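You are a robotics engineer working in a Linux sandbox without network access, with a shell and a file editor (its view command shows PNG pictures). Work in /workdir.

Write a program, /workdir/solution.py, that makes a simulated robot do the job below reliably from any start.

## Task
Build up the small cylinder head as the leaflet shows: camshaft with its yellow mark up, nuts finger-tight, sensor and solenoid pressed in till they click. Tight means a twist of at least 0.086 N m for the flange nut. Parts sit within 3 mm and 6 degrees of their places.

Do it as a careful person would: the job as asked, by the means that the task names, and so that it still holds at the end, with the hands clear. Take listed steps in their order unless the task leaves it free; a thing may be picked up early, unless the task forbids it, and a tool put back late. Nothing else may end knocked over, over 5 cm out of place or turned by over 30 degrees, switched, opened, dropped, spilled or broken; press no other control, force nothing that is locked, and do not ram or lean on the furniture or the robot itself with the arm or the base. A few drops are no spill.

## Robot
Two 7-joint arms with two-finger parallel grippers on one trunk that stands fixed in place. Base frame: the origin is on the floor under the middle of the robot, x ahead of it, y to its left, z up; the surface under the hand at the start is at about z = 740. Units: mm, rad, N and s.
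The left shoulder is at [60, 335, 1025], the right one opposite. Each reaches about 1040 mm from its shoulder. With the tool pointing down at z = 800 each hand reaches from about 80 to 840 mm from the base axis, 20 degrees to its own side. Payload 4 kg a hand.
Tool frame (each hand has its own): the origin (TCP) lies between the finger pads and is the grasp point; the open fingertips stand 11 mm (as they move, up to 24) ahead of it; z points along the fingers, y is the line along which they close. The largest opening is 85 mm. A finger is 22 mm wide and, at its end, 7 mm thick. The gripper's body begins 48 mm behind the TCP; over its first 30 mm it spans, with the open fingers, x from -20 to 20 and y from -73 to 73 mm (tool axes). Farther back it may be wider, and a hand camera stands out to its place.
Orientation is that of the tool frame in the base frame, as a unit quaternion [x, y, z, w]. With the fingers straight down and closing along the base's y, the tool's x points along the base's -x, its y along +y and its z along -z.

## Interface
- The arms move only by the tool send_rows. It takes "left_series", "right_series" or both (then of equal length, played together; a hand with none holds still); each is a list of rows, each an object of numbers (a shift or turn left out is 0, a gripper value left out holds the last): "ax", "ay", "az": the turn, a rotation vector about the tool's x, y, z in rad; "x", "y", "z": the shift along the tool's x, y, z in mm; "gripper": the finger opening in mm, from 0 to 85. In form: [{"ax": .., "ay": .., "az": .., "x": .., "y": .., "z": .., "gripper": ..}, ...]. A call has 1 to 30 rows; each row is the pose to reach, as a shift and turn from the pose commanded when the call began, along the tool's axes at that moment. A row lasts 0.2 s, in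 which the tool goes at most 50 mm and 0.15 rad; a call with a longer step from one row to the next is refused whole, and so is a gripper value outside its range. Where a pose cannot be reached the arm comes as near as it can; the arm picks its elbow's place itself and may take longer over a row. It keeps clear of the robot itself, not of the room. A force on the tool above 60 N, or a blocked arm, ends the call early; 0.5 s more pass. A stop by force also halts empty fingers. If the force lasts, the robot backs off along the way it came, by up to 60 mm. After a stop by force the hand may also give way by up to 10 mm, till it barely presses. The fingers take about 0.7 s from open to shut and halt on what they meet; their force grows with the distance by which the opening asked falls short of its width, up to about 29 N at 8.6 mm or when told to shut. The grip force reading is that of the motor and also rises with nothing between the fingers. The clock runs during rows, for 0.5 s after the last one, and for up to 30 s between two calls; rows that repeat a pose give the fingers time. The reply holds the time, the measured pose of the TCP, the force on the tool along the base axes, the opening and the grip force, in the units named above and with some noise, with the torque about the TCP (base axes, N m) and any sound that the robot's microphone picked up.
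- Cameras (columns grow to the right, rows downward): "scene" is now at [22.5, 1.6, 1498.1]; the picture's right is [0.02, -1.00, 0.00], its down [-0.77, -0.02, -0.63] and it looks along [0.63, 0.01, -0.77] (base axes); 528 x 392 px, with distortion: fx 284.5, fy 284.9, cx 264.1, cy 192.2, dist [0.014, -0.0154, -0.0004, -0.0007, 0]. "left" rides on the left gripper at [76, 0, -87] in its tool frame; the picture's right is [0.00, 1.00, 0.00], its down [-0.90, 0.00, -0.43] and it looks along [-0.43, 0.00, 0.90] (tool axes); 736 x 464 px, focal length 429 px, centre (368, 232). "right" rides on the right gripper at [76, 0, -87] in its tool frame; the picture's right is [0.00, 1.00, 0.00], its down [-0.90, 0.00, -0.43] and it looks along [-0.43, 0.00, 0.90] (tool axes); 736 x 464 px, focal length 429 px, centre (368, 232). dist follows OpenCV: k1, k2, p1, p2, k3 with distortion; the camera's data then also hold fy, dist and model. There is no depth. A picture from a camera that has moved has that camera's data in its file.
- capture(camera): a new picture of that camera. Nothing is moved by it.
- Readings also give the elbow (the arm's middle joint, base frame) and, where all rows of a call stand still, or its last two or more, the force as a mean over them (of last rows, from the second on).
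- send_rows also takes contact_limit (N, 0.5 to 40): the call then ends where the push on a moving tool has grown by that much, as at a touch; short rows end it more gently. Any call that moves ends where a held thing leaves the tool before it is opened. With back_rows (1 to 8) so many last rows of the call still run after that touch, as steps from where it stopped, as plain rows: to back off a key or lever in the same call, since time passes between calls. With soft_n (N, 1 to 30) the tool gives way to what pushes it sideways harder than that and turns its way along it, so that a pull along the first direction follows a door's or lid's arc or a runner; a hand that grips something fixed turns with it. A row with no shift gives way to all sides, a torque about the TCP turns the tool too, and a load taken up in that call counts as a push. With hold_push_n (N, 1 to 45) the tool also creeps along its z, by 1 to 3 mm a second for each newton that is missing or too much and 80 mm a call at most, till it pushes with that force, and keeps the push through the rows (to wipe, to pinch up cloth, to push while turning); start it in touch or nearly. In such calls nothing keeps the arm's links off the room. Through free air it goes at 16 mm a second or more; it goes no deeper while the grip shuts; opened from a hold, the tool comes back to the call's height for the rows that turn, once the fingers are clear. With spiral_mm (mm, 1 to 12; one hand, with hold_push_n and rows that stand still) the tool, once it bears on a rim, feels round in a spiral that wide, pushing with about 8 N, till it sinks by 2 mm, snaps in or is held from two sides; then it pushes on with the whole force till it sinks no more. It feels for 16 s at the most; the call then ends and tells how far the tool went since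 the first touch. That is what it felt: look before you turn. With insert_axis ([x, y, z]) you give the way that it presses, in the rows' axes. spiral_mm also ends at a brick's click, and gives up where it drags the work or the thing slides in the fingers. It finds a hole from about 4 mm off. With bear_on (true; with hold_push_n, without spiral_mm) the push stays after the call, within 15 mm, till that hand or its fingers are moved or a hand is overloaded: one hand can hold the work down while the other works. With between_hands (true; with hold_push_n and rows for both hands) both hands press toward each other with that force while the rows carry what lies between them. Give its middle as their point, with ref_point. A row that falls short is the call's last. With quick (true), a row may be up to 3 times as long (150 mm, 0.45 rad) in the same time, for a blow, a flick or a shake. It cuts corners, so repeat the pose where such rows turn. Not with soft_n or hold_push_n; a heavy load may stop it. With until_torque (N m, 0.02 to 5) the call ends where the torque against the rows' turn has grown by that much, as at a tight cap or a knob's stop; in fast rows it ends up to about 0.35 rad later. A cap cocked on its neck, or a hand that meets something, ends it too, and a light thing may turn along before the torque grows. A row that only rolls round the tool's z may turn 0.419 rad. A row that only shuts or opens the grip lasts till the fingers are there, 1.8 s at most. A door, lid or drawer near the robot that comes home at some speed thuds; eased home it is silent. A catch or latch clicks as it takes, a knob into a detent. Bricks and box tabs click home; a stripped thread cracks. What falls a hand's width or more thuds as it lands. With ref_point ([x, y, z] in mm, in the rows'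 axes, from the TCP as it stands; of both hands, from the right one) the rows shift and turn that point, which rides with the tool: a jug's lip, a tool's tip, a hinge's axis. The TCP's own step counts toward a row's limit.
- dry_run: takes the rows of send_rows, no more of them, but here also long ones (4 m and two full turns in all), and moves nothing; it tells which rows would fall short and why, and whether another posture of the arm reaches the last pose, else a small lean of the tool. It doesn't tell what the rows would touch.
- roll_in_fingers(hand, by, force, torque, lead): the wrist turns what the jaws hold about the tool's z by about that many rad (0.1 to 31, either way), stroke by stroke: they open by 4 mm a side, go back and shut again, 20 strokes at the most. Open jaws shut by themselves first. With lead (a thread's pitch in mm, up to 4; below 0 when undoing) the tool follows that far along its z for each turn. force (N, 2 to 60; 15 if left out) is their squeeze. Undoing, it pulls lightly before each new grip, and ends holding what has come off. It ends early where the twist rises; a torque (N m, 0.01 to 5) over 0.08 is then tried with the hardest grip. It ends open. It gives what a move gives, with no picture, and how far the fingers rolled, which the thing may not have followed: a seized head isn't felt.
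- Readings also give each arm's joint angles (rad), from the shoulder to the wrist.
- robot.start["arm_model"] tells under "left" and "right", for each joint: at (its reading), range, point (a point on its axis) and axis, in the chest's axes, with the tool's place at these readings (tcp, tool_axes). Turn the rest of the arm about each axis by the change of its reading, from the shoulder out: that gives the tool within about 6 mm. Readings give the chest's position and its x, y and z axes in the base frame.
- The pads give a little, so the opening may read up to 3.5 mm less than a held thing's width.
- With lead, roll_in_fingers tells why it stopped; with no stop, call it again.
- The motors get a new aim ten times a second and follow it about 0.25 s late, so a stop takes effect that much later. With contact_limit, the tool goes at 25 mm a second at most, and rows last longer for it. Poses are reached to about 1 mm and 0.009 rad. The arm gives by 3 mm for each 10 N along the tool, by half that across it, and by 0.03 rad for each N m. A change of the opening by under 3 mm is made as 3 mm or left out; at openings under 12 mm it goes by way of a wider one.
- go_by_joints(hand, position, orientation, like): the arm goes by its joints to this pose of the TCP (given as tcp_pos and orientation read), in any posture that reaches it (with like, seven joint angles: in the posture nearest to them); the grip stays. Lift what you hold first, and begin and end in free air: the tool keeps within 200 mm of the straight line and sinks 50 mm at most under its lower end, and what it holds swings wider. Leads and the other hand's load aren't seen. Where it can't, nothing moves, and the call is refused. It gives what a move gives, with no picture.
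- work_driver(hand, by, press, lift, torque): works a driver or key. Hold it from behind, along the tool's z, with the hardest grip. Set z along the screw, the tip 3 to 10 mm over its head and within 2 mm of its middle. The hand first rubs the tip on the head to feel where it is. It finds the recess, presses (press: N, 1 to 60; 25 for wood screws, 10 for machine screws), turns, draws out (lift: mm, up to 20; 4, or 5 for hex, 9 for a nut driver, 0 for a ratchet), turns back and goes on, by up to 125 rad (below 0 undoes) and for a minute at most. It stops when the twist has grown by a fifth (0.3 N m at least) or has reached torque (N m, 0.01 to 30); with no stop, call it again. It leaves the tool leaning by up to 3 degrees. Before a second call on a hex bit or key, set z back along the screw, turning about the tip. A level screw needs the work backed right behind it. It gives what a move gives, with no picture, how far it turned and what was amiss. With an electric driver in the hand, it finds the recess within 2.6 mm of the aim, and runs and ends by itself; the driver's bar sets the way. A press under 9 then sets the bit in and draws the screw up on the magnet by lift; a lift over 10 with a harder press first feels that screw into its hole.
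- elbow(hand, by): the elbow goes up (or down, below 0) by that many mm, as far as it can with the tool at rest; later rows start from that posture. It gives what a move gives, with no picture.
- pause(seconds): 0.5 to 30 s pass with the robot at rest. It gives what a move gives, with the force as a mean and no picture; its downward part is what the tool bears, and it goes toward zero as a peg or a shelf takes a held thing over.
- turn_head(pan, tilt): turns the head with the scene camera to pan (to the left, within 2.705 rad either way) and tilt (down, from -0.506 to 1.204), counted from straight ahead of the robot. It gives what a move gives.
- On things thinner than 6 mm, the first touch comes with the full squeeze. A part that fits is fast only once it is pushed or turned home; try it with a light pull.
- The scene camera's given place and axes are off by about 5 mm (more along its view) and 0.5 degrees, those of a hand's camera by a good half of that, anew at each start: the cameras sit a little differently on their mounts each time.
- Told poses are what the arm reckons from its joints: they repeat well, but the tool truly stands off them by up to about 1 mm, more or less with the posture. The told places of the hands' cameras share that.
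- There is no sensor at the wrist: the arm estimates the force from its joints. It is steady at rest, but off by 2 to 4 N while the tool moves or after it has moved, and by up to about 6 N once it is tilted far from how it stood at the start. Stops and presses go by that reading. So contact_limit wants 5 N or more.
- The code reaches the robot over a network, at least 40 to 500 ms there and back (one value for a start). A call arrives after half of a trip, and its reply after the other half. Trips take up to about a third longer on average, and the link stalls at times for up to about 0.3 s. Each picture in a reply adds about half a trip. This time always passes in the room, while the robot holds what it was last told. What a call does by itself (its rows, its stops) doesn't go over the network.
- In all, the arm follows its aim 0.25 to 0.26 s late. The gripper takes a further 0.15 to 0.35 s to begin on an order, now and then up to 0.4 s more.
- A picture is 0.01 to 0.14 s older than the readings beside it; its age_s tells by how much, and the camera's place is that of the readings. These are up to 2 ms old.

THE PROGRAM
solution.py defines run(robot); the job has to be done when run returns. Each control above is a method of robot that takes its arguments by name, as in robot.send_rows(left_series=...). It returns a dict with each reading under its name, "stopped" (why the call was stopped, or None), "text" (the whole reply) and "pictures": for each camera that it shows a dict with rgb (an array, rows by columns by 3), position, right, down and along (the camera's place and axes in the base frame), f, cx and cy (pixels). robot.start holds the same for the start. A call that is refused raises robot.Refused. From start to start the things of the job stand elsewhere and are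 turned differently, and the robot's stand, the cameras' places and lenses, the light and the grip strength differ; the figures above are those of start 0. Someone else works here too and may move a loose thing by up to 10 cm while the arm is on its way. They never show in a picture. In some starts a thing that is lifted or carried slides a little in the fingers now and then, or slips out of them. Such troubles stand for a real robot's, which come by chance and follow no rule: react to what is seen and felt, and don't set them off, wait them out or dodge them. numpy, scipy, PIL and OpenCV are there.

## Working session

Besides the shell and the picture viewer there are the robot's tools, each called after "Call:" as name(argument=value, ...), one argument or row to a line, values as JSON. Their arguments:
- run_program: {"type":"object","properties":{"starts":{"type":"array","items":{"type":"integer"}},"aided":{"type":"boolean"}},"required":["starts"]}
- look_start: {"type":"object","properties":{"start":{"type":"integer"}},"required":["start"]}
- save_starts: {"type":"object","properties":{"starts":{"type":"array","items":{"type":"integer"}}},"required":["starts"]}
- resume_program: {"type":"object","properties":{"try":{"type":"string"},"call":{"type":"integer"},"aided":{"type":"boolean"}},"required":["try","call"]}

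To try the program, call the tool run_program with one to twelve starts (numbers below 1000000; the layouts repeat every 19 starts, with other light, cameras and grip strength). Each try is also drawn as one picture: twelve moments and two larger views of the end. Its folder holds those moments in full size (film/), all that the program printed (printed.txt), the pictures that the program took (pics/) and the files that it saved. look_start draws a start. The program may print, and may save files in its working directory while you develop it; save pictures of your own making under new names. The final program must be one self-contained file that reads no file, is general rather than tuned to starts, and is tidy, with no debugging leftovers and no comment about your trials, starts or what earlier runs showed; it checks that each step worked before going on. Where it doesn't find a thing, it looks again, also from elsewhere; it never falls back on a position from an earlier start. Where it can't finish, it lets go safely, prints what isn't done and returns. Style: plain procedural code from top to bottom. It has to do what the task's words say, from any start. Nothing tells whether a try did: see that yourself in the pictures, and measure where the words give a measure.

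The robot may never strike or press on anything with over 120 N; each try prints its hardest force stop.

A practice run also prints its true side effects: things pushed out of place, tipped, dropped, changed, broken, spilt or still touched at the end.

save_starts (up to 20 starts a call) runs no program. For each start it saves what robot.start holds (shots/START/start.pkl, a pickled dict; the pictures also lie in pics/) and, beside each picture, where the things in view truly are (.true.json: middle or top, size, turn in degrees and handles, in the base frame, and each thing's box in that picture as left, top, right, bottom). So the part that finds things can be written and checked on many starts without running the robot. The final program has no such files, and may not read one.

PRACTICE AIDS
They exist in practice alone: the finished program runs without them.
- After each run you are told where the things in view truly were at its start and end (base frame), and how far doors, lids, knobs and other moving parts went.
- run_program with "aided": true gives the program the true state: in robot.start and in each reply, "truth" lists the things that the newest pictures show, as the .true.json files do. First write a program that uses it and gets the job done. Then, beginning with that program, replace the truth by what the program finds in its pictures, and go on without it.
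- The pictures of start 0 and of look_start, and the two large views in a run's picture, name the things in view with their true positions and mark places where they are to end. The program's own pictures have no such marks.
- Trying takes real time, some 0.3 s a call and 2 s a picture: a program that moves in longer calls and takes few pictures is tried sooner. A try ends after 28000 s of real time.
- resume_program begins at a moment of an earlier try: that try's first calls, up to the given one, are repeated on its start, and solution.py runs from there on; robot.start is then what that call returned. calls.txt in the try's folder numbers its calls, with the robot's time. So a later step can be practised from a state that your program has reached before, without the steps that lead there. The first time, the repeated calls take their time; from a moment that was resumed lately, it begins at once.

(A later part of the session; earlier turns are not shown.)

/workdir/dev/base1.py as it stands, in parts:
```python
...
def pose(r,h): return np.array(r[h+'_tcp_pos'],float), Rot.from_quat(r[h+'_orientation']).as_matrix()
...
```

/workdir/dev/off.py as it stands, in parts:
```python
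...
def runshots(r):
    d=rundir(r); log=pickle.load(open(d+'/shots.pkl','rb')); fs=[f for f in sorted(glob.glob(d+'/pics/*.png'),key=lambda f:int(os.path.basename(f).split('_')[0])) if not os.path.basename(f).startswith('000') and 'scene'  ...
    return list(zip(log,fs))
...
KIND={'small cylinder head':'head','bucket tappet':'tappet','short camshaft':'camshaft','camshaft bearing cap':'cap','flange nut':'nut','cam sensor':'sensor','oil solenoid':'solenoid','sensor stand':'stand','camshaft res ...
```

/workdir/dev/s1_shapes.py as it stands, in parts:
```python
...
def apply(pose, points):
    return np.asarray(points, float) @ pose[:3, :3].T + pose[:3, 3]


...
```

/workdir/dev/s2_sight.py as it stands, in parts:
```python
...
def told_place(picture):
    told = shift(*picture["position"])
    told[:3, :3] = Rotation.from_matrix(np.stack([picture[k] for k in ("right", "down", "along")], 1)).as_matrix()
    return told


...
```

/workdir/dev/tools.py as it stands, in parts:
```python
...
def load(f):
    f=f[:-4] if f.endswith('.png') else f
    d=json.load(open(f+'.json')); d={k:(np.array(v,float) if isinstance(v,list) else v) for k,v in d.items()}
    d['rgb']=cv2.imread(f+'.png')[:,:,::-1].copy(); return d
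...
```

Call:
run_program(
  starts=[100,101,102,103,104,105,106,107,108,109,110,111],
  aided=true,
)

```text
start 100: the program ran to its end; ended at 467 s after 250 calls; force stops 0; side effects: none; picture: runs/010_start100/film.png
truly, at the start (base frame, mm): small cylinder head middle [542.0, 146.0, 804.0], turned -110.0 degrees; bucket tappet middle [458.0, -189.0, 752.0], turned 170.0 degrees; bucket tappet middle [359.0, -17.0, 752.0], turned 79.0 degrees; bucket tappet middle [298.0, -297.0, 752.0], turned 124.0 degrees; bucket tappet middle [418.0, -57.0, 752.0], turned 132.0 degrees; short camshaft middle [578.0, 416.0, 785.0], turned -88.0 degrees; camshaft bearing cap middle [347.0, 177.0, 750.0], turned 131.0 degrees; camshaft bearing cap middle [384.0, 413.0, 750.0], turned 129.0 degrees; flange nut middle [562.0, -84.0, 746.0], turned -107.0 degrees; flange nut middle [406.0, 183.0, 746.0], turned -162.0 degrees; flange nut middle [390.0, -304.0, 746.0], turned -121.0 degrees; flange nut middle [423.0, -5.0, 746.0], turned -97.0 degrees; cam sensor middle [395.0, -139.0, 752.0], turned 57.0 degrees; oil solenoid middle [326.0, -215.0, 752.0], turned 65.0 degrees; sensor stand middle [530.0, -168.0, 755.0], turned -94.0 degrees; leaflet middle [797.0, 45.0, 849.0], turned -90.0 degrees
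truly, at the end (base frame, mm): small cylinder head middle [542.0, 146.0, 804.0], turned -110.0 degrees; bucket tappet middle [545.0, 114.0, 810.0], turned 118.0 degrees; bucket tappet middle [566.0, 169.0, 810.0], turned 6.0 degrees; short camshaft middle [561.0, 156.0, 839.0], turned -110.0 degrees; camshaft bearing cap middle [347.0, 177.0, 750.0], turned 131.0 degrees; camshaft bearing cap middle [536.0, 89.0, 849.0], turned 70.0 degrees; flange nut middle [562.0, -84.0, 746.0], turned -107.0 degrees; flange nut middle [406.0, 183.0, 746.0], turned -162.0 degrees; flange nut middle [390.0, -304.0, 746.0], turned -121.0 degrees; flange nut middle [423.0, -5.0, 746.0], turned -97.0 degrees; cam sensor middle [395.0, -139.0, 752.0], turned 57.0 degrees; oil solenoid middle [326.0, -215.0, 752.0], turned 65.0 degrees; camshaft rest middle [578.0, 401.0, 763.0], turned -88.0 degrees
Not done: no way to take a cap

start 101: the program ran to its end; ended at 1715 s after 569 calls; force stops 0; side effects: none; picture: runs/010_start101/film.png
truly, at the start (base frame, mm): small cylinder head middle [495.0, 105.0, 804.0], turned 96.0 degrees; bucket tappet middle [376.0, 202.0, 752.0], turned 92.0 degrees; bucket tappet middle [444.0, -269.0, 752.0], turned 164.0 degrees; bucket tappet middle [469.0, -436.0, 752.0], turned -163.0 degrees; bucket tappet middle [469.0, -199.0, 752.0], turned -51.0 degrees; short camshaft middle [511.0, 417.0, 785.0], turned -82.0 degrees; camshaft bearing cap middle [391.0, 290.0, 750.0], turned 123.0 degrees; camshaft bearing cap middle [369.0, 454.0, 750.0], turned -61.0 degrees; flange nut middle [586.0, 218.0, 746.0], turned 69.0 degrees; flange nut middle [390.0, -296.0, 746.0], turned 72.0 degrees; flange nut middle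 [369.0, 6.0, 746.0], turned -172.0 degrees; flange nut middle [446.0, -129.0, 746.0], turned 55.0 degrees; cam sensor middle [359.0, 120.0, 752.0], turned 15.0 degrees; oil solenoid middle [696.0, -302.0, 752.0], turned -62.0 degrees; sensor stand middle [601.0, -214.0, 755.0], turned -117.0 degrees; leaflet middle [767.0, 105.0, 849.0], turned -84.0 degrees
truly, at the end (base frame, mm): small cylinder head middle [496.0, 105.0, 804.0], turned 97.0 degrees; bucket tappet middle [491.0, 23.0, 810.0], turned 9.0 degrees; bucket tappet middle [478.0, 132.0, 810.0], turned 175.0 degrees; bucket tappet middle [473.0, 184.0, 810.0], turned 24.0 degrees; bucket tappet middle [485.0, 75.0, 810.0], turned -30.0 degrees; short camshaft middle [483.0, 89.0, 838.0], turned 97.0 degrees; camshaft bearing cap middle [475.0, 158.0, 849.0], turned -83.0 degrees; camshaft bearing cap middle [488.0, 49.0, 849.0], turned -83.0 degrees; flange nut middle [515.0, 181.0, 804.0], turned 19.0 degrees; flange nut middle [452.0, 155.0, 865.0], turned 55.0 degrees; flange nut middle [512.0, 51.0, 865.0], turned 176.0 degrees; flange nut middle [464.0, 46.0, 865.0], turned -169.0 degrees; cam sensor middle [528.0, 197.0, 829.0], turned 78.0 degrees; oil solenoid middle [539.0, 105.0, 835.0], turned -12.0 degrees; camshaft rest middle [512.0, 402.0, 763.0], turned -82.0 degrees

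start 102: the program ran to its end; ended at 1942 s after 630 calls; force stops 0; side effects: none; picture: runs/010_start102/film.png
truly, at the start (base frame, mm): small cylinder head middle [569.0, 74.0, 804.0], turned -117.0 degrees; bucket tappet middle [498.0, -135.0, 752.0], turned 104.0 degrees; bucket tappet middle [439.0, 109.0, 752.0], turned 11.0 degrees; bucket tappet middle [685.0, -286.0, 752.0], turned -149.0 degrees; bucket tappet middle [425.0, -149.0, 752.0], turned -88.0 degrees; short camshaft middle [757.0, 350.0, 785.0], turned -91.0 degrees; camshaft bearing cap middle [520.0, 360.0, 750.0], turned 165.0 degrees; camshaft bearing cap middle [616.0, 346.0, 750.0], turned 148.0 degrees; flange nut middle [362.0, -78.0, 746.0], turned 57.0 degrees; flange nut middle [421.0, -236.0, 746.0], turned -103.0 degrees; flange nut middle [529.0, -353.0, 746.0], turned 15.0 degrees; flange nut middle [689.0, -110.0, 746.0], turned -106.0 degrees; cam sensor middle [472.0, -320.0, 752.0], turned -167.0 degrees; oil solenoid middle [715.0, 24.0, 752.0], turned -11.0 degrees; sensor stand middle [600.0, -194.0, 755.0], turned -103.0 degrees
truly, at the end (base frame, mm): small cylinder head middle [570.0, 74.0, 804.0], turned -117.0 degrees; bucket tappet middle [569.0, 41.0, 810.0], turned 76.0 degrees; bucket tappet middle [546.0, -5.0, 810.0], turned -71.0 degrees; bucket tappet middle [595.0, 94.0, 810.0], turned 76.0 degrees; short camshaft middle [589.0, 80.0, 839.0], turned -117.0 degrees; camshaft bearing cap middle [607.0, 116.0, 849.0], turned 63.0 degrees; camshaft bearing cap middle [557.0, 18.0, 849.0], turned 63.0 degrees; flange nut middle [579.0, 8.0, 865.0], turned 172.0 degrees; flange nut middle [536.0, 29.0, 865.0], turned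 156.0 degrees; flange nut middle [586.0, 127.0, 865.0], turned -7.0 degrees; flange nut middle [629.0, 105.0, 865.0], turned -84.0 degrees; cam sensor middle [491.0, 15.0, 829.0], turned 164.0 degrees; oil solenoid middle [534.0, 98.0, 835.0], turned 164.0 degrees

start 103: the program ran to its end; ended at 1577 s after 512 calls; force stops 0; side effects: wj sensor is still touched; picture: runs/010_start103/film.png
truly, at the start (base frame, mm): small cylinder head middle [628.0, 49.0, 804.0], turned 111.0 degrees; bucket tappet middle [517.0, -77.0, 752.0], turned -89.0 degrees; bucket tappet middle [735.0, -88.0, 752.0], turned 16.0 degrees; bucket tappet middle [695.0, -376.0, 752.0], turned 170.0 degrees; bucket tappet middle [628.0, -183.0, 752.0], turned -174.0 degrees; short camshaft middle [582.0, 309.0, 785.0], turned -76.0 degrees; camshaft bearing cap middle [484.0, 407.0, 750.0], turned 177.0 degrees; camshaft bearing cap middle [431.0, 124.0, 750.0], turned -53.0 degrees; flange nut middle [618.0, -128.0, 746.0], turned -158.0 degrees; flange nut middle [574.0, -149.0, 746.0], turned 102.0 degrees; flange nut middle [535.0, -161.0, 746.0], turned -147.0 degrees; flange nut middle [688.0, -258.0, 746.0], turned -34.0 degrees; cam sensor middle [843.0, -220.0, 752.0], turned -59.0 degrees; oil solenoid middle [694.0, -475.0, 752.0], turned -165.0 degrees; camshaft rest middle [585.0, 294.0, 763.0], turned -76.0 degrees; sensor stand middle [762.0, -239.0, 755.0], turned -76.0 degrees
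truly, at the end (base frame, mm): small cylinder head middle [628.0, 49.0, 804.0], turned 111.0 degrees; bucket tappet middle [586.0, 119.0, 810.0], turned -22.0 degrees; bucket tappet middle [626.0, 17.0, 810.0], turned -93.0 degrees; short camshaft middle [620.0, 29.0, 839.0], turned 111.0 degrees; camshaft bearing cap middle [595.0, 95.0, 849.0], turned 111.0 degrees; camshaft bearing cap middle [635.0, -8.0, 849.0], turned -68.0 degrees; flange nut middle [657.0, 1.0, 865.0], turned -65.0 degrees; flange nut middle [573.0, 86.0, 865.0], turned 24.0 degrees; flange nut middle [618.0, 104.0, 865.0], turned 128.0 degrees; flange nut middle [612.0, -16.0, 865.0], turned 25.0 degrees; cam sensor middle [320.0, -533.0, 1018.0], turned -101.0 degrees; oil solenoid middle [694.0, -475.0, 752.0], turned -165.0 degrees
Not done: there is no place to lay a sensor down

start 104: the program ran to its end; ended at 1961 s after 634 calls; force stops 0; side effects: none; picture: runs/010_start104/film.png
truly, at the start (base frame, mm): small cylinder head middle [502.0, 241.0, 804.0], turned 99.0 degrees; bucket tappet middle [534.0, 4.0, 752.0], turned -175.0 degrees; bucket tappet middle [810.0, -7.0, 752.0], turned 71.0 degrees; bucket tappet middle [787.0, -255.0, 752.0], turned -2.0 degrees; bucket tappet middle [682.0, -222.0, 752.0], turned -133.0 degrees; short camshaft middle [647.0, 342.0, 785.0], turned -90.0 degrees; camshaft bearing cap middle [698.0, 196.0, 750.0], turned 129.0 degrees; camshaft bearing cap middle [453.0, 400.0, 750.0], turned -74.0 degrees; flange nut middle [650.0, 132.0, 746.0], turned 68.0 degrees; flange nut middle [606.0, 23.0, 746.0], turned 155.0 degrees; flange nut middle [554.0, -90.0, 746.0], turned 79.0 degrees; flange nut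 middle [493.0, -94.0, 746.0], turned -157.0 degrees; cam sensor middle [544.0, -223.0, 752.0], turned 122.0 degrees; oil solenoid middle [574.0, -135.0, 752.0], turned 105.0 degrees; camshaft rest middle [647.0, 327.0, 763.0], turned -90.0 degrees; sensor stand middle [738.0, -126.0, 755.0], turned -75.0 degrees
truly, at the end (base frame, mm): small cylinder head middle [502.0, 241.0, 804.0], turned 99.0 degrees; bucket tappet middle [501.0, 159.0, 810.0], turned -135.0 degrees; bucket tappet middle [475.0, 319.0, 810.0], turned 79.0 degrees; bucket tappet middle [484.0, 267.0, 810.0], turned 126.0 degrees; bucket tappet middle [493.0, 210.0, 810.0], turned -93.0 degrees; short camshaft middle [491.0, 224.0, 839.0], turned 99.0 degrees; camshaft bearing cap middle [497.0, 185.0, 849.0], turned -81.0 degrees; camshaft bearing cap middle [479.0, 293.0, 849.0], turned 100.0 degrees; flange nut middle [474.0, 181.0, 865.0], turned 87.0 degrees; flange nut middle [521.0, 188.0, 865.0], turned 163.0 degrees; flange nut middle [503.0, 297.0, 865.0], turned 164.0 degrees; flange nut middle [455.0, 289.0, 865.0], turned 27.0 degrees; cam sensor middle [530.0, 335.0, 829.0], turned 45.0 degrees; oil solenoid middle [545.0, 243.0, 835.0], turned -18.0 degrees

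start 105: the program ran to its end; ended at 1873 s after 583 calls; force stops 0; side effects: none; picture: runs/010_start105/film.png
truly, at the start (base frame, mm): small cylinder head middle [556.0, 127.0, 804.0], turned 177.0 degrees; bucket tappet middle [544.0, -166.0, 752.0], turned 127.0 degrees; bucket tappet middle [791.0, -140.0, 752.0], turned 169.0 degrees; bucket tappet middle [702.0, -126.0, 752.0], turned -9.0 degrees; bucket tappet middle [453.0, -86.0, 752.0], turned 150.0 degrees; short camshaft middle [605.0, 454.0, 785.0], turned -82.0 degrees; camshaft bearing cap middle [561.0, 255.0, 750.0], turned 90.0 degrees; camshaft bearing cap middle [467.0, 376.0, 750.0], turned -175.0 degrees; flange nut middle [553.0, -258.0, 746.0], turned 47.0 degrees; flange nut middle [504.0, 1.0, 746.0], turned 129.0 degrees; flange nut middle [374.0, -200.0, 746.0], turned 52.0 degrees; flange nut middle [357.0, -97.0, 746.0], turned -171.0 degrees; cam sensor middle [418.0, -277.0, 752.0], turned -160.0 degrees; oil solenoid middle [573.0, -91.0, 752.0], turned -148.0 degrees; sensor stand middle [618.0, -156.0, 755.0], turned -90.0 degrees; camshaft rest middle [608.0, 439.0, 763.0], turned -82.0 degrees
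truly, at the end (base frame, mm): small cylinder head middle [556.0, 127.0, 804.0], turned 177.0 degrees; bucket tappet middle [584.0, 112.0, 810.0], turned 152.0 degrees; short camshaft middle [570.0, 113.0, 839.0], turned 177.0 degrees; camshaft bearing cap middle [611.0, 111.0, 849.0], turned 177.0 degrees; camshaft bearing cap middle [500.0, 116.0, 849.0], turned 178.0 degrees; flange nut middle [499.0, 92.0, 865.0], turned -31.0 degrees; flange nut middle [611.0, 135.0, 865.0], turned -148.0 degrees; flange nut middle [501.0, 140.0, 865.0], turned 150.0 degrees; flange nut middle [609.0, 87.0, 865.0], turned -62.0 degrees; cam sensor middle [470.0, 174.0, 829.0], turned 65.0 degrees; oil solenoid middle [563.0, 170.0, 835.0], turned 68.0 degrees; camshaft rest middle [601.0, 438.0, 763.0], turned -79.0 degrees

start 106: the program ran to its end; ended at 1671 s after 582 calls; force stops 0; side effects: none; picture: runs/010_start106/film.png
truly, at the start (base frame, mm): small cylinder head middle [495.0, -17.0, 804.0], turned -80.0 degrees; bucket tappet middle [353.0, 184.0, 752.0], turned 160.0 degrees; bucket tappet middle [536.0, -350.0, 752.0], turned -90.0 degrees; bucket tappet middle [625.0, -262.0, 752.0], turned 31.0 degrees; bucket tappet middle [464.0, -407.0, 752.0], turned -46.0 degrees; short camshaft middle [405.0, 339.0, 785.0], turned -119.0 degrees; camshaft bearing cap middle [356.0, 51.0, 750.0], turned 29.0 degrees; camshaft bearing cap middle [586.0, 157.0, 750.0], turned 96.0 degrees; flange nut middle [487.0, -306.0, 746.0], turned 155.0 degrees; flange nut middle [405.0, -337.0, 746.0], turned 47.0 degrees; flange nut middle [431.0, -266.0, 746.0], turned -147.0 degrees; flange nut middle [586.0, -422.0, 746.0], turned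 77.0 degrees; cam sensor middle [304.0, -100.0, 752.0], turned 110.0 degrees; oil solenoid middle [511.0, -514.0, 752.0], turned -24.0 degrees; sensor stand middle [560.0, -243.0, 755.0], turned -86.0 degrees; camshaft rest middle [398.0, 326.0, 763.0], turned -119.0 degrees
truly, at the end (base frame, mm): small cylinder head middle [495.0, -17.0, 804.0], turned -80.0 degrees; bucket tappet middle [495.0, 65.0, 810.0], turned 51.0 degrees; bucket tappet middle [504.0, 14.0, 810.0], turned 37.0 degrees; bucket tappet middle [514.0, -44.0, 810.0], turned 56.0 degrees; short camshaft middle [506.0, 0.0, 839.0], turned -80.0 degrees; camshaft bearing cap middle [519.0, -70.0, 849.0], turned 100.0 degrees; camshaft bearing cap middle [499.0, 39.0, 849.0], turned 100.0 degrees; flange nut middle [495.0, -73.0, 865.0], turned 179.0 degrees; flange nut middle [523.0, 43.0, 865.0], turned 162.0 degrees; flange nut middle [542.0, -65.0, 865.0], turned 177.0 degrees; flange nut middle [476.0, 35.0, 865.0], turned 149.0 degrees; cam sensor middle [468.0, -111.0, 829.0], turned -145.0 degrees; oil solenoid middle [452.0, -20.0, 835.0], turned -166.0 degrees; camshaft rest middle [398.0, 326.0, 763.0], turned -119.0 degrees

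start 107: the program ran to its end; ended at 1663 s after 570 calls; force stops 0; side effects: none; picture: runs/010_start107/film.png
truly, at the start (base frame, mm): small cylinder head middle [613.0, 90.0, 804.0], turned 80.0 degrees; bucket tappet middle [481.0, -166.0, 752.0], turned -120.0 degrees; bucket tappet middle [364.0, -88.0, 752.0], turned 116.0 degrees; bucket tappet middle [595.0, -300.0, 752.0], turned -115.0 degrees; bucket tappet middle [449.0, -83.0, 752.0], turned -11.0 degrees; short camshaft middle [721.0, 417.0, 785.0], turned -103.0 degrees; camshaft bearing cap middle [685.0, 255.0, 750.0], turned -106.0 degrees; camshaft bearing cap middle [537.0, 406.0, 750.0], turned 13.0 degrees; flange nut middle [648.0, -80.0, 746.0], turned 92.0 degrees; flange nut middle [527.0, 171.0, 746.0], turned 170.0 degrees; flange nut middle [420.0, -182.0, 746.0], turned 109.0 degrees; cam sensor middle [399.0, 17.0, 752.0], turned 124.0 degrees; oil solenoid middle [490.0, 114.0, 752.0], turned 53.0 degrees; sensor stand middle [577.0, -156.0, 755.0], turned -104.0 degrees; camshaft rest middle [717.0, 402.0, 763.0], turned -103.0 degrees
truly, at the end (base frame, mm): small cylinder head middle [613.0, 90.0, 804.0], turned 80.0 degrees; bucket tappet middle [594.0, 64.0, 810.0], turned -131.0 degrees; bucket tappet middle [585.0, 13.0, 810.0], turned -110.0 degrees; short camshaft middle [596.0, 77.0, 839.0], turned 80.0 degrees; camshaft bearing cap middle [590.0, 38.0, 849.0], turned 80.0 degrees; camshaft bearing cap middle [609.0, 147.0, 849.0], turned -98.0 degrees; flange nut middle [631.0, 119.0, 805.0], turned 101.0 degrees; flange nut middle [585.0, 151.0, 865.0], turned -84.0 degrees; flange nut middle [566.0, 43.0, 865.0], turned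 98.0 degrees; flange nut middle [613.0, 34.0, 865.0], turned 36.0 degrees; cam sensor middle [671.0, 169.0, 829.0], turned 69.0 degrees; oil solenoid middle [654.0, 77.0, 835.0], turned -100.0 degrees

start 108: the program ran to its end; ended at 1721 s after 550 calls; force stops 0; side effects: none; picture: runs/010_start108/film.png
truly, at the start (base frame, mm): small cylinder head middle [604.0, -36.0, 804.0], turned -76.0 degrees; bucket tappet middle [785.0, -331.0, 752.0], turned -142.0 degrees; bucket tappet middle [478.0, -343.0, 752.0], turned -26.0 degrees; bucket tappet middle [561.0, -205.0, 752.0], turned -178.0 degrees; bucket tappet middle [496.0, -154.0, 752.0], turned -136.0 degrees; short camshaft middle [504.0, 231.0, 785.0], turned -86.0 degrees; camshaft bearing cap middle [597.0, 186.0, 750.0], turned 121.0 degrees; camshaft bearing cap middle [409.0, -18.0, 750.0], turned -86.0 degrees; flange nut middle [450.0, -271.0, 746.0], turned -13.0 degrees; flange nut middle [476.0, -59.0, 746.0], turned -8.0 degrees; flange nut middle [616.0, -426.0, 746.0], turned -87.0 degrees; flange nut middle [532.0, -482.0, 746.0], turned -154.0 degrees; cam sensor middle [421.0, -207.0, 752.0], turned -83.0 degrees; oil solenoid middle [604.0, -295.0, 758.0], turned 42.0 degrees; sensor stand middle [622.0, -300.0, 755.0], turned -101.0 degrees; camshaft rest middle [505.0, 216.0, 763.0], turned -86.0 degrees
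truly, at the end (base frame, mm): small cylinder head middle [605.0, -37.0, 804.0], turned -76.0 degrees; bucket tappet middle [600.0, 46.0, 810.0], turned -99.0 degrees; bucket tappet middle [625.0, -61.0, 810.0], turned 166.0 degrees; short camshaft middle [615.0, -18.0, 839.0], turned -76.0 degrees; camshaft bearing cap middle [606.0, 20.0, 849.0], turned 104.0 degrees; camshaft bearing cap middle [632.0, -87.0, 849.0], turned -76.0 degrees; flange nut middle [582.0, 15.0, 865.0], turned -44.0 degrees; flange nut middle [629.0, 26.0, 865.0], turned 167.0 degrees; flange nut middle [655.0, -81.0, 865.0], turned -60.0 degrees; flange nut middle [608.0, -92.0, 865.0], turned -88.0 degrees; cam sensor middle [421.0, -207.0, 752.0], turned -83.0 degrees; oil solenoid middle [604.0, -295.0, 758.0], turned 42.0 degrees
Not done: too many tries

start 109: the program ran to its end; ended at 653 s after 243 calls; force stops 0; side effects: none; picture: runs/010_start109/film.png
truly, at the start (base frame, mm): small cylinder head middle [607.0, 159.0, 804.0], turned -135.0 degrees; bucket tappet middle [689.0, 11.0, 752.0], turned 120.0 degrees; bucket tappet middle [622.0, -53.0, 752.0], turned 57.0 degrees; bucket tappet middle [619.0, -315.0, 752.0], turned 135.0 degrees; bucket tappet middle [733.0, -191.0, 752.0], turned -116.0 degrees; short camshaft middle [694.0, 450.0, 785.0], turned -94.0 degrees; camshaft bearing cap middle [462.0, 385.0, 750.0], turned -151.0 degrees; camshaft bearing cap middle [507.0, 309.0, 750.0], turned 95.0 degrees; flange nut middle [708.0, -313.0, 746.0], turned 122.0 degrees; flange nut middle [551.0, -307.0, 746.0], turned -4.0 degrees; flange nut middle [888.0, -213.0, 746.0], turned -165.0 degrees; flange nut middle [689.0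, -69.0, 746.0], turned 116.0 degrees; cam sensor middle [762.0, -42.0, 753.0], turned 61.0 degrees; oil solenoid middle [787.0, 135.0, 752.0], turned 12.0 degrees; sensor stand middle [805.0, -109.0, 755.0], turned -73.0 degrees
truly, at the end (base frame, mm): small cylinder head middle [607.0, 159.0, 804.0], turned -135.0 degrees; bucket tappet middle [675.0, 206.0, 810.0], turned -54.0 degrees; bucket tappet middle [560.0, 91.0, 810.0], turned 101.0 degrees; bucket tappet middle [706.0, -171.0, 755.0], turned -127.0 degrees; bucket tappet middle [597.0, 128.0, 810.0], turned -71.0 degrees; short camshaft middle [694.0, 450.0, 785.0], turned -94.0 degrees; camshaft bearing cap middle [462.0, 385.0, 750.0], turned -151.0 degrees; camshaft bearing cap middle [507.0, 309.0, 750.0], turned 95.0 degrees; flange nut middle [551.0, -307.0, 746.0], turned -4.0 degrees; flange nut middle [689.0, -69.0, 746.0], turned 116.0 degrees; cam sensor middle [762.0, -42.0, 753.0], turned 61.0 degrees; oil solenoid middle [787.0, 135.0, 752.0], turned 12.0 degrees
Not done: no tappet was found

start 110: the program ran to its end; ended at 1654 s after 542 calls; force stops 0; side effects: none; picture: runs/010_start110/film.png
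truly, at the start (base frame, mm): small cylinder head middle [474.0, 125.0, 804.0], turned 85.0 degrees; bucket tappet middle [330.0, -106.0, 752.0], turned -52.0 degrees; bucket tappet middle [367.0, 144.0, 752.0], turned -94.0 degrees; bucket tappet middle [349.0, -306.0, 752.0], turned 124.0 degrees; bucket tappet middle [460.0, -171.0, 752.0], turned 84.0 degrees; short camshaft middle [409.0, 417.0, 785.0], turned -106.0 degrees; camshaft bearing cap middle [284.0, 337.0, 750.0], turned 25.0 degrees; camshaft bearing cap middle [662.0, 344.0, 750.0], turned -176.0 degrees; flange nut middle [471.0, -261.0, 746.0], turned 72.0 degrees; flange nut middle [443.0, -113.0, 746.0], turned 21.0 degrees; flange nut middle [584.0, -313.0, 746.0], turned -154.0 degrees; flange nut middle [581.0, -157.0, 746.0], turned -127.0 degrees; cam sensor middle [389.0, -34.0, 752.0], turned 103.0 degrees; oil solenoid middle [584.0, -37.0, 752.0], turned 12.0 degrees; sensor stand middle [520.0, -174.0, 755.0], turned -91.0 degrees; camshaft rest middle [405.0, 403.0, 763.0], turned -106.0 degrees
truly, at the end (base frame, mm): small cylinder head middle [474.0, 125.0, 804.0], turned 85.0 degrees; bucket tappet middle [457.0, 97.0, 810.0], turned -147.0 degrees; bucket tappet middle [453.0, 45.0, 810.0], turned -175.0 degrees; bucket tappet middle [467.0, 207.0, 810.0], turned 179.0 degrees; bucket tappet middle [462.0, 155.0, 810.0], turned 139.0 degrees; short camshaft middle [459.0, 111.0, 839.0], turned 85.0 degrees; camshaft bearing cap middle [464.0, 181.0, 849.0], turned -95.0 degrees; camshaft bearing cap middle [455.0, 72.0, 849.0], turned 86.0 degrees; flange nut middle [440.0, 183.0, 865.0], turned -16.0 degrees; flange nut middle [488.0, 179.0, 865.0], turned 149.0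 degrees; flange nut middle [431.0, 73.0, 865.0], turned -152.0 degrees; flange nut middle [479.0, 69.0, 865.0], turned 105.0 degrees; cam sensor middle [524.0, 209.0, 829.0], turned 65.0 degrees; oil solenoid middle [516.0, 117.0, 835.0], turned 74.0 degrees; camshaft rest middle [404.0, 403.0, 763.0], turned -106.0 degrees

start 111: the program ran to its end; ended at 2084 s after 687 calls; force stops 0; side effects: none; picture: runs/010_start111/film.png
truly, at the start (base frame, mm): small cylinder head middle [533.0, -32.0, 804.0], turned -78.0 degrees; bucket tappet middle [419.0, -12.0, 752.0], turned -177.0 degrees; bucket tappet middle [727.0, -297.0, 752.0], turned -84.0 degrees; bucket tappet middle [541.0, -315.0, 752.0], turned 43.0 degrees; bucket tappet middle [446.0, -362.0, 752.0], turned -140.0 degrees; short camshaft middle [449.0, 294.0, 785.0], turned -90.0 degrees; camshaft bearing cap middle [676.0, 354.0, 750.0], turned 136.0 degrees; camshaft bearing cap middle [595.0, 159.0, 750.0], turned -142.0 degrees; flange nut middle [714.0, -206.0, 746.0], turned 97.0 degrees; flange nut middle [435.0, -317.0, 746.0], turned -144.0 degrees; flange nut middle [664.0, -100.0, 746.0], turned -9.0 degrees; flange nut middle [695.0, -422.0, 746.0], turned 97.0 degrees; cam sensor middle [530.0, -224.0, 752.0], turned -10.0 degrees; oil solenoid middle [481.0, -234.0, 752.0], turned 111.0 degrees; camshaft rest middle [449.0, 279.0, 763.0], turned -90.0 degrees; sensor stand middle [648.0, -284.0, 755.0], turned -83.0 degrees
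truly, at the end (base frame, mm): small cylinder head middle [532.0, -32.0, 804.0], turned -78.0 degrees; bucket tappet middle [529.0, 50.0, 810.0], turned -33.0 degrees; bucket tappet middle [552.0, -58.0, 810.0], turned -84.0 degrees; short camshaft middle [543.0, -15.0, 838.0], turned -78.0 degrees; camshaft bearing cap middle [558.0, -83.0, 849.0], turned 102.0 degrees; camshaft bearing cap middle [534.0, 25.0, 849.0], turned 102.0 degrees; flange nut middle [558.0, 30.0, 865.0], turned -165.0 degrees; flange nut middle [511.0, 20.0, 865.0], turned 165.0 degrees; flange nut middle [581.0, -78.0, 865.0], turned -61.0 degrees; flange nut middle [534.0, -88.0, 865.0], turned 46.0 degrees; cam sensor middle [204.0, -54.0, 58.0], turned -57.0 degrees; oil solenoid middle [489.0, -36.0, 835.0], turned 166.0 degrees; camshaft rest middle [448.0, 278.0, 763.0], turned -90.0 degrees
Not done: no sensor was found
```

```bash
cd /workdir/runs; for d in 010_*; do echo "== $d"; grep -E "LOST|SPIRAL|NOT TIGHT|NO CLICK|STUCK|refused|heard: [^s]|reply.*(left the|slip|block|60 N|short)" $d/log.txt | cut -c1-210 | head -14; done
```

```text
== 010_start100
 447.6 STUCK no way to take a cap
== 010_start101
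 877.0    reply left the twist at the wrist rose to the torque asked for | fingers rolled: 4.73 | strokes: 4 p=[511.6 51.6 886.6] F=[0.9 1.4 -0.2] T=[-0.1 0.2 0.01] gap=20.1 gf=0.0 j7=0.885
1446.7    reply left the jaws are shut, and hold nothing | fingers rolled: 0.0 | strokes: 0 p=[499.3 160.8 894.3] F=[2.2 1.2 0.1] T=[-0.35 0.19 -0.05] gap=0.0 gf=28.8 j7=0.67
1446.7    NOT TIGHT
1491.0    refused True 0 it found no way there; nothing moved
1491.0    refused True 110 it found no way there; nothing moved
1491.0    refused True 200 it found no way there; nothing moved
== 010_start102
 279.9    SPIRAL proud tappet 0.3
 447.1    reply left stopped (left hand): the held thing left the tool | heard: thud p=[528 348.9 974.3] F=[0.2 0.1 -1.7] T=[0 0.06 0.03] gap=36.0 gf=1.9 j7=0.155
 447.1 LOST cap p=[528 348.9 974.3] F=[0.2 0.1 -1.7] T=[0 0.06 0.03] gap=36.0 gf=1.9 j7=0.155
1388.6    reply left the twist at the wrist rose to the torque asked for | fingers rolled: 3.822 | strokes: 4 p=[585.3 127.4 887.4] F=[0.2 1.4 0.2] T=[-0.21 0.02 0.05] gap=21.2 gf=0.0 j7=0.227
1730.4    reply left the twist at the wrist rose to the torque asked for | fingers rolled: 4.712 | strokes: 4 p=[628.6 104.9 886.5] F=[-1.9 -0.2 0.7] T=[0.04 -0.22 0.07] gap=21.2 gf=0.1 j7=0.483
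== 010_start103
 591.1    SPIRAL proud nut 10.27
1051.8    reply left the twist at the wrist rose to the torque asked for | fingers rolled: 5.166 | strokes: 4 p=[617.8 102.8 886.8] F=[0.3 -0.6 2.6] T=[-0.03 0.05 -0.13] gap=20.0 gf=0.2 j7=0.918
1551.1 STUCK there is no place to lay a sensor down
== 010_start104
 886.7    reply left the twist at the wrist rose to the torque asked for | fingers rolled: 3.822 | strokes: 4 p=[520.4 188.5 885.6] F=[0.1 1.1 1] T=[-0.05 0.01 0.19] gap=19.9 gf=0.0 j7=0.401
1160.1    reply left the twist at the wrist rose to the torque asked for | fingers rolled: 4.259 | strokes: 4 p=[473.7 180.3 886.6] F=[0.8 1.7 -0.4] T=[-0.16 0.03 0.05] gap=19.9 gf=0.0 j7=0.534
1391.6    reply left the twist at the wrist rose to the torque asked for | fingers rolled: 5.166 | strokes: 4 p=[503.2 296.8 886.5] F=[-0.4 1.8 -1.2] T=[-0.22 -0.12 0.09] gap=19.9 gf=0.0 j7=1.438
1634.1    reply left the twist at the wrist rose to the torque asked for | fingers rolled: 4.276 | strokes: 4 p=[455.8 288.5 887.1] F=[0 0.7 0.5] T=[-0.06 -0.16 0.06] gap=19.9 gf=0.0 j7=0.768
== 010_start105
 830.1    reply left the twist at the wrist rose to the torque asked for | fingers rolled: 2.513 | strokes: 3 p=[611.5 135.6 887.1] F=[0.9 -0.8 -0.8] T=[0.12 0.16 -0.02] gap=20.0 gf=0.1 j7=1.485
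1340.4    reply left the twist at the wrist rose to the torque asked for | fingers rolled: 3.159 | strokes: 4 p=[608.9 86.9 887.2] F=[-1.1 -0.7 -2.9] T=[-0.03 -0.27 0.21] gap=20.0 gf=0.0 j7=0.101
1793.3    refused True 0 it found no way there; nothing moved
1793.3    refused True 110 it found no way there; nothing moved
1793.3    refused True 200 it found no way there; nothing moved
1793.3    refused False 0 it found no way there; nothing moved
== 010_start106
1475.7    reply left the twist at the wrist rose to the torque asked for | fingers rolled: 5.166 | strokes: 4 p=[523.5 43.6 886.5] F=[-0.5 3.4 -1.4] T=[-0.42 -0.09 0.09] gap=19.9 gf=0.0 j7=1.101
1582.1    refused True 0 it found no way there; nothing moved
1582.1    refused True 110 it found no way there; nothing moved
1582.1    refused True 200 it found no way there; nothing moved
1632.8    SPIRAL proud sensor 1.4
== 010_start107
 510.9    SPIRAL proud cap -1.05
1054.1    SPIRAL proud nut 8.77
1067.1    reply left the jaws are shut, and hold nothing | fingers rolled: 0.0 | strokes: 0 p=[633 141.7 894.9] F=[-0.7 0 -1.7] T=[0 -0.26 -0.04] gap=0.0 gf=30.6 j7=2.616
1067.1    NOT TIGHT
1361.9    reply left the twist at the wrist rose to the torque asked for | fingers rolled: 3.368 | strokes: 4 p=[585.7 150.9 887.7] F=[0 -1.1 -0.8] T=[0.28 -0.2 0.06] gap=20.0 gf=0.1 j7=0.499
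1502.5    reply right stopped (right hand): the held thing left the tool | heard: thud p=[493.2 110 976.2] F=[1.7 1.6 -0.2] T=[-0.13 0.06 0.09] gap=0.0 gf=32.0 j7=1.663
1502.5 LOST solenoid p=[493.2 110 976.2] F=[1.7 1.6 -0.2] T=[-0.13 0.06 0.09] gap=0.0 gf=32.0 j7=1.663
1541.3    reply right None | right hand out of reach, approached as far as the arm can: row 3 (row 3: the arm would meet the other arm; short by 18.0 mm and 0.0 rad) p=[371.1 184.3 908.9] F=[2.3 -2.8 1.3] T=[0.
1579.1    refused True 0 it found no way there; nothing moved
== 010_start108
1469.7    reply left the twist at the wrist rose to the torque asked for | fingers rolled: 2.496 | strokes: 3 p=[628.4 24.5 886.5] F=[-0.1 -0.1 3.1] T=[-0.15 -0.15 -0.15] gap=20.0 gf=0.0 j7=1.182
1491.5    reply left None | left hand out of reach, approached as far as the arm can: row 4 (row 4: the arm would meet the other arm; short by 19.0 mm and 0.0 rad) p=[340.8 -223 850.8] F=[-3 0.3 2] T=[-0.11 -0.
1512.2    reply left None | left hand out of reach, approached as far as the arm can: row 4 (row 4: the arm would meet the other arm; short by 26.0 mm and 0.0 rad) p=[341.5 -223.5 857.3] F=[-3 0.6 -0.1] T=[-0.2
1531.0    reply left None | left hand out of reach, approached as far as the arm can: row 4 (row 4: the arm would meet the other arm; short by 22.0 mm and 0.0 rad) p=[341.8 -223.6 853.4] F=[-3.8 0.4 0.9] T=[-0.
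1550.2    reply left None | left hand out of reach, approached as far as the arm can: row 4 (row 4: the arm would meet the other arm; short by 22.0 mm and 0.0 rad) p=[341.5 -224.1 853.5] F=[-2.3 1.2 2.1] T=[-0.
1569.4    reply left None | left hand out of reach, approached as far as the arm can: row 4 (row 4: the arm would meet the other arm; short by 20.0 mm and 0.0 rad) p=[341.5 -224.5 852.2] F=[-2.5 1 2.4] T=[-0.22
1588.7    reply left None | left hand out of reach, approached as far as the arm can: row 4 (row 4: the arm would meet the other arm; short by 20.0 mm and 0.0 rad) p=[341.6 -223.8 852.1] F=[-4.8 -0.1 0] T=[-0.1
1607.8    reply left None | left hand out of reach, approached as far as the arm can: row 4 (row 4: the arm would meet the other arm; short by 23.0 mm and 0.0 rad) p=[340.9 -223.5 854.8] F=[-3.2 0.9 1.2] T=[-0.
1627.0    reply left None | left hand out of reach, approached as far as the arm can: row 4 (row 4: the arm would meet the other arm; short by 22.0 mm and 0.0 rad) p=[341.9 -223.8 853.2] F=[-2.8 -0.7 0.8] T=[0.
1645.5    reply left None | left hand out of reach, approached as far as the arm can: row 4 (row 4: the arm would meet the other arm; short by 21.0 mm and 0.0 rad) p=[341.3 -222.8 853.8] F=[-4.4 0.8 1.3] T=[-0.
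1663.8    reply left None | left hand out of reach, approached as far as the arm can: row 4 (row 4: the arm would meet the other arm; short by 21.0 mm and 0.0 rad) p=[341.4 -223.9 853.8] F=[-3.9 2 0.4] T=[-0.3 
1682.7    reply left None | left hand out of reach, approached as far as the arm can: row 4 (row 4: the arm would meet the other arm; short by 24.0 mm and 0.0 rad) p=[341.9 -223.7 856.1] F=[-1.4 2.8 1.3] T=[-0.
1701.7    reply left None | left hand out of reach, approached as far as the arm can: row 4 (row 4: the arm would meet the other arm; short by 22.0 mm and 0.0 rad) p=[341.6 -223.6 852.9] F=[-1.8 0.5 2.5] T=[-0.
1701.7 STUCK too many tries
== 010_start109
 141.0    reply right stopped (right hand): the held thing left the tool | heard: thud p=[632 -117.4 973.2] F=[-2.4 7.7 -1.5] T=[-0.74 -0.47 0.06] gap=0.0 gf=27.8 j7=0.038
 141.0 LOST tappet p=[632 -117.4 973.2] F=[-2.4 7.7 -1.5] T=[-0.74 -0.47 0.06] gap=0.0 gf=27.8 j7=0.038
 177.8    reply right stopped in row 5 (right hand): the held thing left the tool |  p=[622.3 -53.7 822.7] F=[-0.3 -0.3 -0.7] T=[0.05 -0.19 -0.08] gap=0.0 gf=28.4 j7=0.143
 177.8 LOST tappet p=[622.3 -53.7 822.7] F=[-0.3 -0.3 -0.7] T=[0.05 -0.19 -0.08] gap=0.0 gf=28.4 j7=0.143
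 627.1 STUCK no tappet was found
== 010_start110
1163.5    reply left the twist at the wrist rose to the torque asked for | fingers rolled: 5.166 | strokes: 4 p=[489.3 178.2 886.6] F=[-0.2 0.4 0.4] T=[0.02 -0.37 0.09] gap=21.1 gf=0.1 j7=1.424
1473.7    SPIRAL proud sensor 1.41
1590.5    refused True 0 it found no way there; nothing moved
== 010_start111
 333.1    SPIRAL proud tappet 0.47
1594.1    reply left the twist at the wrist rose to the torque asked for | fingers rolled: 4.712 | strokes: 4 p=[557.9 30 886.4] F=[-3 -1.3 1.2] T=[0.06 -0.49 0.01] gap=20.0 gf=0.1 j7=0.641
1836.3    reply right stopped in row 5 (right hand): the held thing left the tool |  p=[358.9 49 961.8] F=[0.3 2.1 -0.1] T=[-0.41 0.25 -0.15] gap=0.0 gf=31.1 j7=-2.255
1836.3 LOST sensor p=[358.9 49 961.8] F=[0.3 2.1 -0.1] T=[-0.41 0.25 -0.15] gap=0.0 gf=31.1 j7=-2.255
1837.5    reply right None | heard: thud p=[358.6 49.3 976.4] F=[0.8 -2 1] T=[-0.09 0.36 0.11] gap=0.0 gf=30.8 j7=-2.192
2059.3 STUCK no sensor was found
```

```bash
cd /workdir/runs; f(){ awk -v a=$2 -v b=$3 '$1>=a && $1<=b' 010_start$1/log.txt | grep -v "things\|reply.*force on the tool" | cut -c1-175; echo; }; f 101 1395 1450; f 107 1015 1070; grep -h -E "proud nut|pull|first turn" 010*/log.txt | awk '{ if ($2=="proud") printf "\n%s ",$4; else if ($2=="pull") printf "pull %s %s",$5,$6; else if ($2=="first") printf "turn %s dz %s ",$4,$7; else printf "SP %s ",$5}' | paste - - | head -30
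```

```text
1402.6       shot 88 left
1402.6    hover [-0.12 -0.04 0.11] <[0.11 -0.05 0.11] [-0.67 0 0]> 0.84
1405.8    settled <[0.31 0.04 -0.22] [-0.09 0.25 0.03]>
1408.2    felt <[-0.64 0.56 -0.62] [0.01 0.25 0.03]> p=[586 216.2 768.3] F=[0.6 0.4 2.6] T=[-0.17 0.01 -0.05] gap=20.5 gf=0.1 j7=-1.199
1410.7    settled <[0.01 -0.07 0.68] [-0.09 0.1 -0.04]>
1412.3    shut p=[586.3 217.3 767.4] F=[0.6 1 0.7] T=[-0.24 0.16 -0.05] gap=12.7 gf=37.5 j7=-1.197
1414.2       shot 89 left
1414.2    held <[0.53 -0.06 -0.25] [0.01 0.21 0.03]> 0.27 <[1.58 -0.02 -1.66] [0 0.61 0]> 0.31
1414.2    bring over 2 27
1421.1       shot 90 left
1421.1    held <[0.17 -0.09 -0.14] [0.01 0.4 -0.01]> 0.21 <[3.95 -0.05 9.11] [-0 7.16 -0.01]> 0.25
1421.1    head <[-0.17 0.21 -0.41] [-0.06 0 -0.03]> 0.75
1425.8    settled <[-0.81 0.26 -0.62] [-0.24 -0.11 -0.01]>
1425.8       shot 91 left
1425.8    held <[0.17 -0.04 -0.15] [-0.02 0.42 0.01]> 0.27 <[5.35 -0.18 7.41] [-0.06 10.03 0.03]> 0.37
1425.8    head <[0.02 -0.05 0.02] [0.01 0.01 -0.01]> 0.76
1429.3    settled <[0.02 0.21 0.06] [-0.18 0.02 -0.2]>
1432.5    felt <[-0.33 -0.26 -3.74] [0.09 -0.07 0.31]> p=[498.9 159.6 895.8] F=[0.7 0 2.2] T=[-0.06 -0.02 -0.04] gap=12.7 gf=37.6 j7=-1.637
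1432.5    proud nut 1.74
1432.5       shot 92 left
1439.0    first turn 3 [1.2 0.9 -0.2] p=[500.1 160.5 895.6] F=[2.1 -1.5 5.2] T=[-0.31 0.12 -0.04] gap=12.7 gf=37.6 j7=0.578
1440.9    felt <[-0.7 2.35 3.25] [0.03 -0.14 -0.33]> p=[498 162.1 896.5] F=[0.9 0 -1.4] T=[0 0.17 0.08] gap=12.7 gf=38.0 j7=0.578
1440.9    pull [-1.2 1.5 -6.6] 2.44
1446.7    reply left the jaws are shut, and hold nothing | fingers rolled: 0.0 | strokes: 0 p=[499.3 160.8 894.3] F=[2.2 1.2 0.1] T=[-0.35 0.19 -0.05] gap=0.0 gf=28.8 j7=0.67
1446.7    rolled 3 [0.07 0.38 35.14]
1446.7    NOT TIGHT

1016.8       shot 76 left
1016.8    hover [-0.25 0.27 0.1] <[0.36 0.08 0.1] [1.66 0 -0]> 0.81
1021.0    settled <[-0.36 -0.25 -0.12] [-0.38 -0 -0.01]>
1023.4    felt <[-0.38 -0.02 0.68] [0.13 -0.1 -0.06]> p=[647.7 -79 767] F=[-0.7 0.1 0] T=[0.04 -0.13 0.19] gap=26.9 gf=0.1 j7=0.337
1024.5    settled <[-0.11 -0.09 -0.02] [0.13 -0 -0.01]>
1026.1    shut p=[648.1 -79.6 768.4] F=[-0.1 -0.8 -1] T=[0.21 -0.15 -0.02] gap=12.9 gf=39.2 j7=0.33
1027.8       shot 77 left
1027.8    held <[0.26 -0.06 -0.35] [-0.01 -0.44 -0]> 0.41 <[2.15 -0.05 -3] [-0.02 0.59 -0.02]> 0.49
1027.8    bring over 2.03 27
1034.0       shot 78 left
1034.0    held <[0.08 0.06 0.1] [-0.03 1.06 -0.02]> 0.33 <[4.8 -0.18 8.92] [-0.01 13.1 0.01]> 0.25
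1034.0    head <[-0.07 -0.35 0.04] [-0.05 0.04 -0]> 0.65
1035.9    settled <[0.01 0.05 0.09] [-0.07 0.15 0.2]>
1035.9       shot 79 left
1035.9    held <[-0.1 -0.01 0.03] [0.01 0.08 -0.02]> 0.32 <[4.53 -0.2 7.56] [-0.01 4.03 0.01]> 0.33
1035.9    head <[0.13 0.08 -0.38] [0.05 0 0.01]> 0.63
1040.0    settled <[0.37 -0.01 0.42] [-0.12 -0.1 0.42]>
1042.2    felt <[0.94 0.06 -12.6] [0.03 0.56 -0.06]> p=[632.6 142.4 895] F=[-0.3 -0.6 0.4] T=[-0.11 -0.3 0.09] gap=12.9 gf=40.0 j7=0.216
1042.2    proud nut 10.57
1054.1    reply left None | the left tool went since the first touch: [-2.2, -9.1, -1.9] p=[630.3 133.2 893.2] F=[6.3 -2.7 6.2] T=[-0.03 -0.27 -0.13] gap=12.9 gf=40.1 j7=0.206
1054.1    pushed 10 [-2.3 -9.2 -1.8] p=[630.3 133.2 893.2] F=[6.3 -2.7 6.2] T=[-0.03 -0.27 -0.13] gap=12.9 gf=40.1 j7=0.206
1054.1    SPIRAL proud nut 8.77
1054.1       shot 80 left
1060.0    first turn 2.64 [-2.6 -0.8 -1.9] p=[627.7 132.4 891.3] F=[-5 -0.6 3.8] T=[0.07 -0.02 0.22] gap=12.9 gf=39.3 j7=2.604
1061.7    felt <[-0.24 0.05 4] [0 0.09 0.24]> p=[627.9 132.4 891.3] F=[-3.1 -2 -0.8] T=[0.01 -0.02 0.2] gap=12.9 gf=39.6 j7=2.608
1061.7    pull [1.9 -1.4 -4.6] 6.94
1067.1    reply left the jaws are shut, and hold nothing | fingers rolled: 0.0 | strokes: 0 p=[633 141.7 894.9] F=[-0.7 0 -1.7] T=[0 -0.26 -0.04] gap=0.0 gf=30.6 j7=2.616
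1067.1    rolled 2.64 [0.21 -0.83 35.93]
1067.1    NOT TIGHT

	7.32 turn 1.1 dz -0.3] pull -4.2] 7.02
10.17 turn 3 dz -0.5] pull -4.5] 9.67	7.2 turn 1.41 dz -0.1] pull -7.1] 7.11
1.74 turn 3 dz -0.2] pull -6.6] 2.44	8.74 turn 3 dz -0.5] pull -5.5] 8.24
8.14 turn 1.31 dz -0.2] pull -6.2] 7.94	8.33 turn 1.91 dz -0.6] pull -4.4] 7.73
8.41 turn 3 dz -0.6] pull -4.1] 7.81	11.67 SP 10.27 turn 3 dz -0.6] pull -5.5] 9.66
7.91 turn 1.16 dz -0.3] pull -7] 7.61	8.05 turn 1.13 dz -0.3] pull -7.1] 7.85
8.02 turn 2.89 dz -0.8] pull -7.3] 7.22	8.21 turn 1.73 dz -0.1] pull -4.7] 8.11
8.56 turn 3 dz -0.8] pull -5.4] 7.77	8.61 turn 3 dz -0.8] pull -3.5] 7.81
8.43 turn 3 dz -0.9] pull -3.4] 7.52	7.91 turn 3 dz -0.5] pull -3.9] 7.41
7.38 turn 1.12 dz -0.2] pull -7.2] 7.28	10.13 turn 3 dz -0.5] pull -5.8] 9.63
7.38 turn 3 dz -0.2] pull -6.2] 7.28	10.07 turn 2.76 dz -0.4] pull -3.4] 9.68
7.95 turn 2.82 dz -0.4] pull -6.3] 7.54	7.75 turn 3 dz -0.7] pull -6.6] 7.15
8.04 turn 0.91 dz -0.2] pull -7.4] 7.84	8.03 turn 2.41 dz -0.8] pull -5.6] 7.21
8 turn 3 dz -0.7] pull -4.6] 7.3	10.57 SP 8.77 turn 2.64 dz -1.9] pull -4.6] 6.94
8.21 turn 2.7 dz -0.8] pull -6.2] 7.42	8.73 turn 3 dz -0.6] pull -6.1] 8.12
8.88 turn 3 dz -0.7] pull -5.4] 8.28	8.4 turn 2.1 dz -0.5] pull -6] 7.9
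7.76 turn 3 dz -0.5] pull -6.6] 7.26	9.17 turn 1.57 dz -1.3] pull -4.3] 7.87
8.15 turn 3 dz -0.8] pull -4.7] 7.36	7.87 turn 3 dz -0.7] pull -2.6] 7.18
8.23 turn 2.24 dz -0.6] pull -6] 7.63	9.64 turn 2.64 dz -1] pull -8.4] 8.65
7.95 turn 1.89 dz -0.3] pull -6.2] 7.67	7.97 turn 2.46 dz -0.5] pull -7.1] 7.47
8.56 turn 3 dz -0.9] pull -6] 7.76	
```

```bash
cd /workdir; cat > /tmp/t8.py <<'E'
import sys; sys.path.insert(0,'/workdir/dev')
from off import *
MID={'tappet':12,'cap':10,'nut':6,'solenoid':34,'sensor':28,'camshaft':-15}
def true_of(e,kind,p):
    c=[t for t in e['truth'] if KIND[t['name']]==kind]
    return min(c,key=lambda t:norm(t['centre']-p)) if c else None
for d in sorted(glob.glob(sys.argv[1])):
    S=runshots(d); print('==',d[-8:]); last=None
    for k,(e,f) in enumerate(S):
        a=e['arms'][e['hand']]
        if not a['held']: last=None; continue
        pic=json.load(open(f[:-4]+'.json')); pic={k:np.array(v) for k,v in pic.items() if k in('position','right','down','along')}
        tool=told_place(pic)@inv(a['camera']); kind=a['held']['kind']; pose=tool@a['as_taken']; p=apply(pose,[0,0,MID[kind]]); t=true_of(e,kind,p)
        if t is None: continue
        off=(t['centre']-p)@tool[:3,:3]; tilt=np.degrees(np.arccos(pose[2,2])) if kind!='camshaft' else 0
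        cur=np.r_[off,t['tilt']-tilt]
        if (norm(off)>2.2 or abs(cur[3])>3.5) and (last is None or norm(cur-last)>1.5): print(k,'%.0f'%e['time'],kind,np.round(off,1),'tilt',t['tilt'],'exp %.0f'%tilt,'gap',e['gap'])
        last=cur
E
python3 /tmp/t8.py 'runs/010_*'
```

```text
== start100
== start101
43 407 camshaft [1.1 0.4 1.8] tilt 5 exp 0 gap 23.6
44 411 camshaft [0.2 0.5 1.3] tilt 4 exp 0 gap 23.6
51 475 cap [-1.  -0.2  3.8] tilt 1 exp 0 gap 66.3
== start102
14 132 tappet [-0.7 -0.7  2.6] tilt 0 exp 0 gap 29.6
108 1788 solenoid [ 0.4 -0.5  3.2] tilt 1 exp 0 gap 23.5
109 1790 solenoid [ 0.2 -0.1  2.9] tilt 0 exp 2 gap 23.5
== start103
== start104
== start105
== start106
== start107
28 251 tappet [-0.1  0.1  2.5] tilt 1 exp 1 gap 29.7
80 1054 nut [ 3.2  0.2 -2.1] tilt 19 exp 1 gap 12.9
108 1576 solenoid [1.5 0.5 1.6] tilt 92 exp 92 gap 23.9
== start108
== start109
28 299 tappet [-0.9 -0.5  4.8] tilt 1 exp 1 gap 29.7
== start110
== start111
35 314 tappet [-0.9  0.1  4.2] tilt 1 exp 0 gap 29.5
42 380 camshaft [1.1 0.1 2. ] tilt 4 exp 0 gap 23.5
69 601 nut [ 0.8  0.6 -1.9] tilt 5 exp 1 gap 12.8
```

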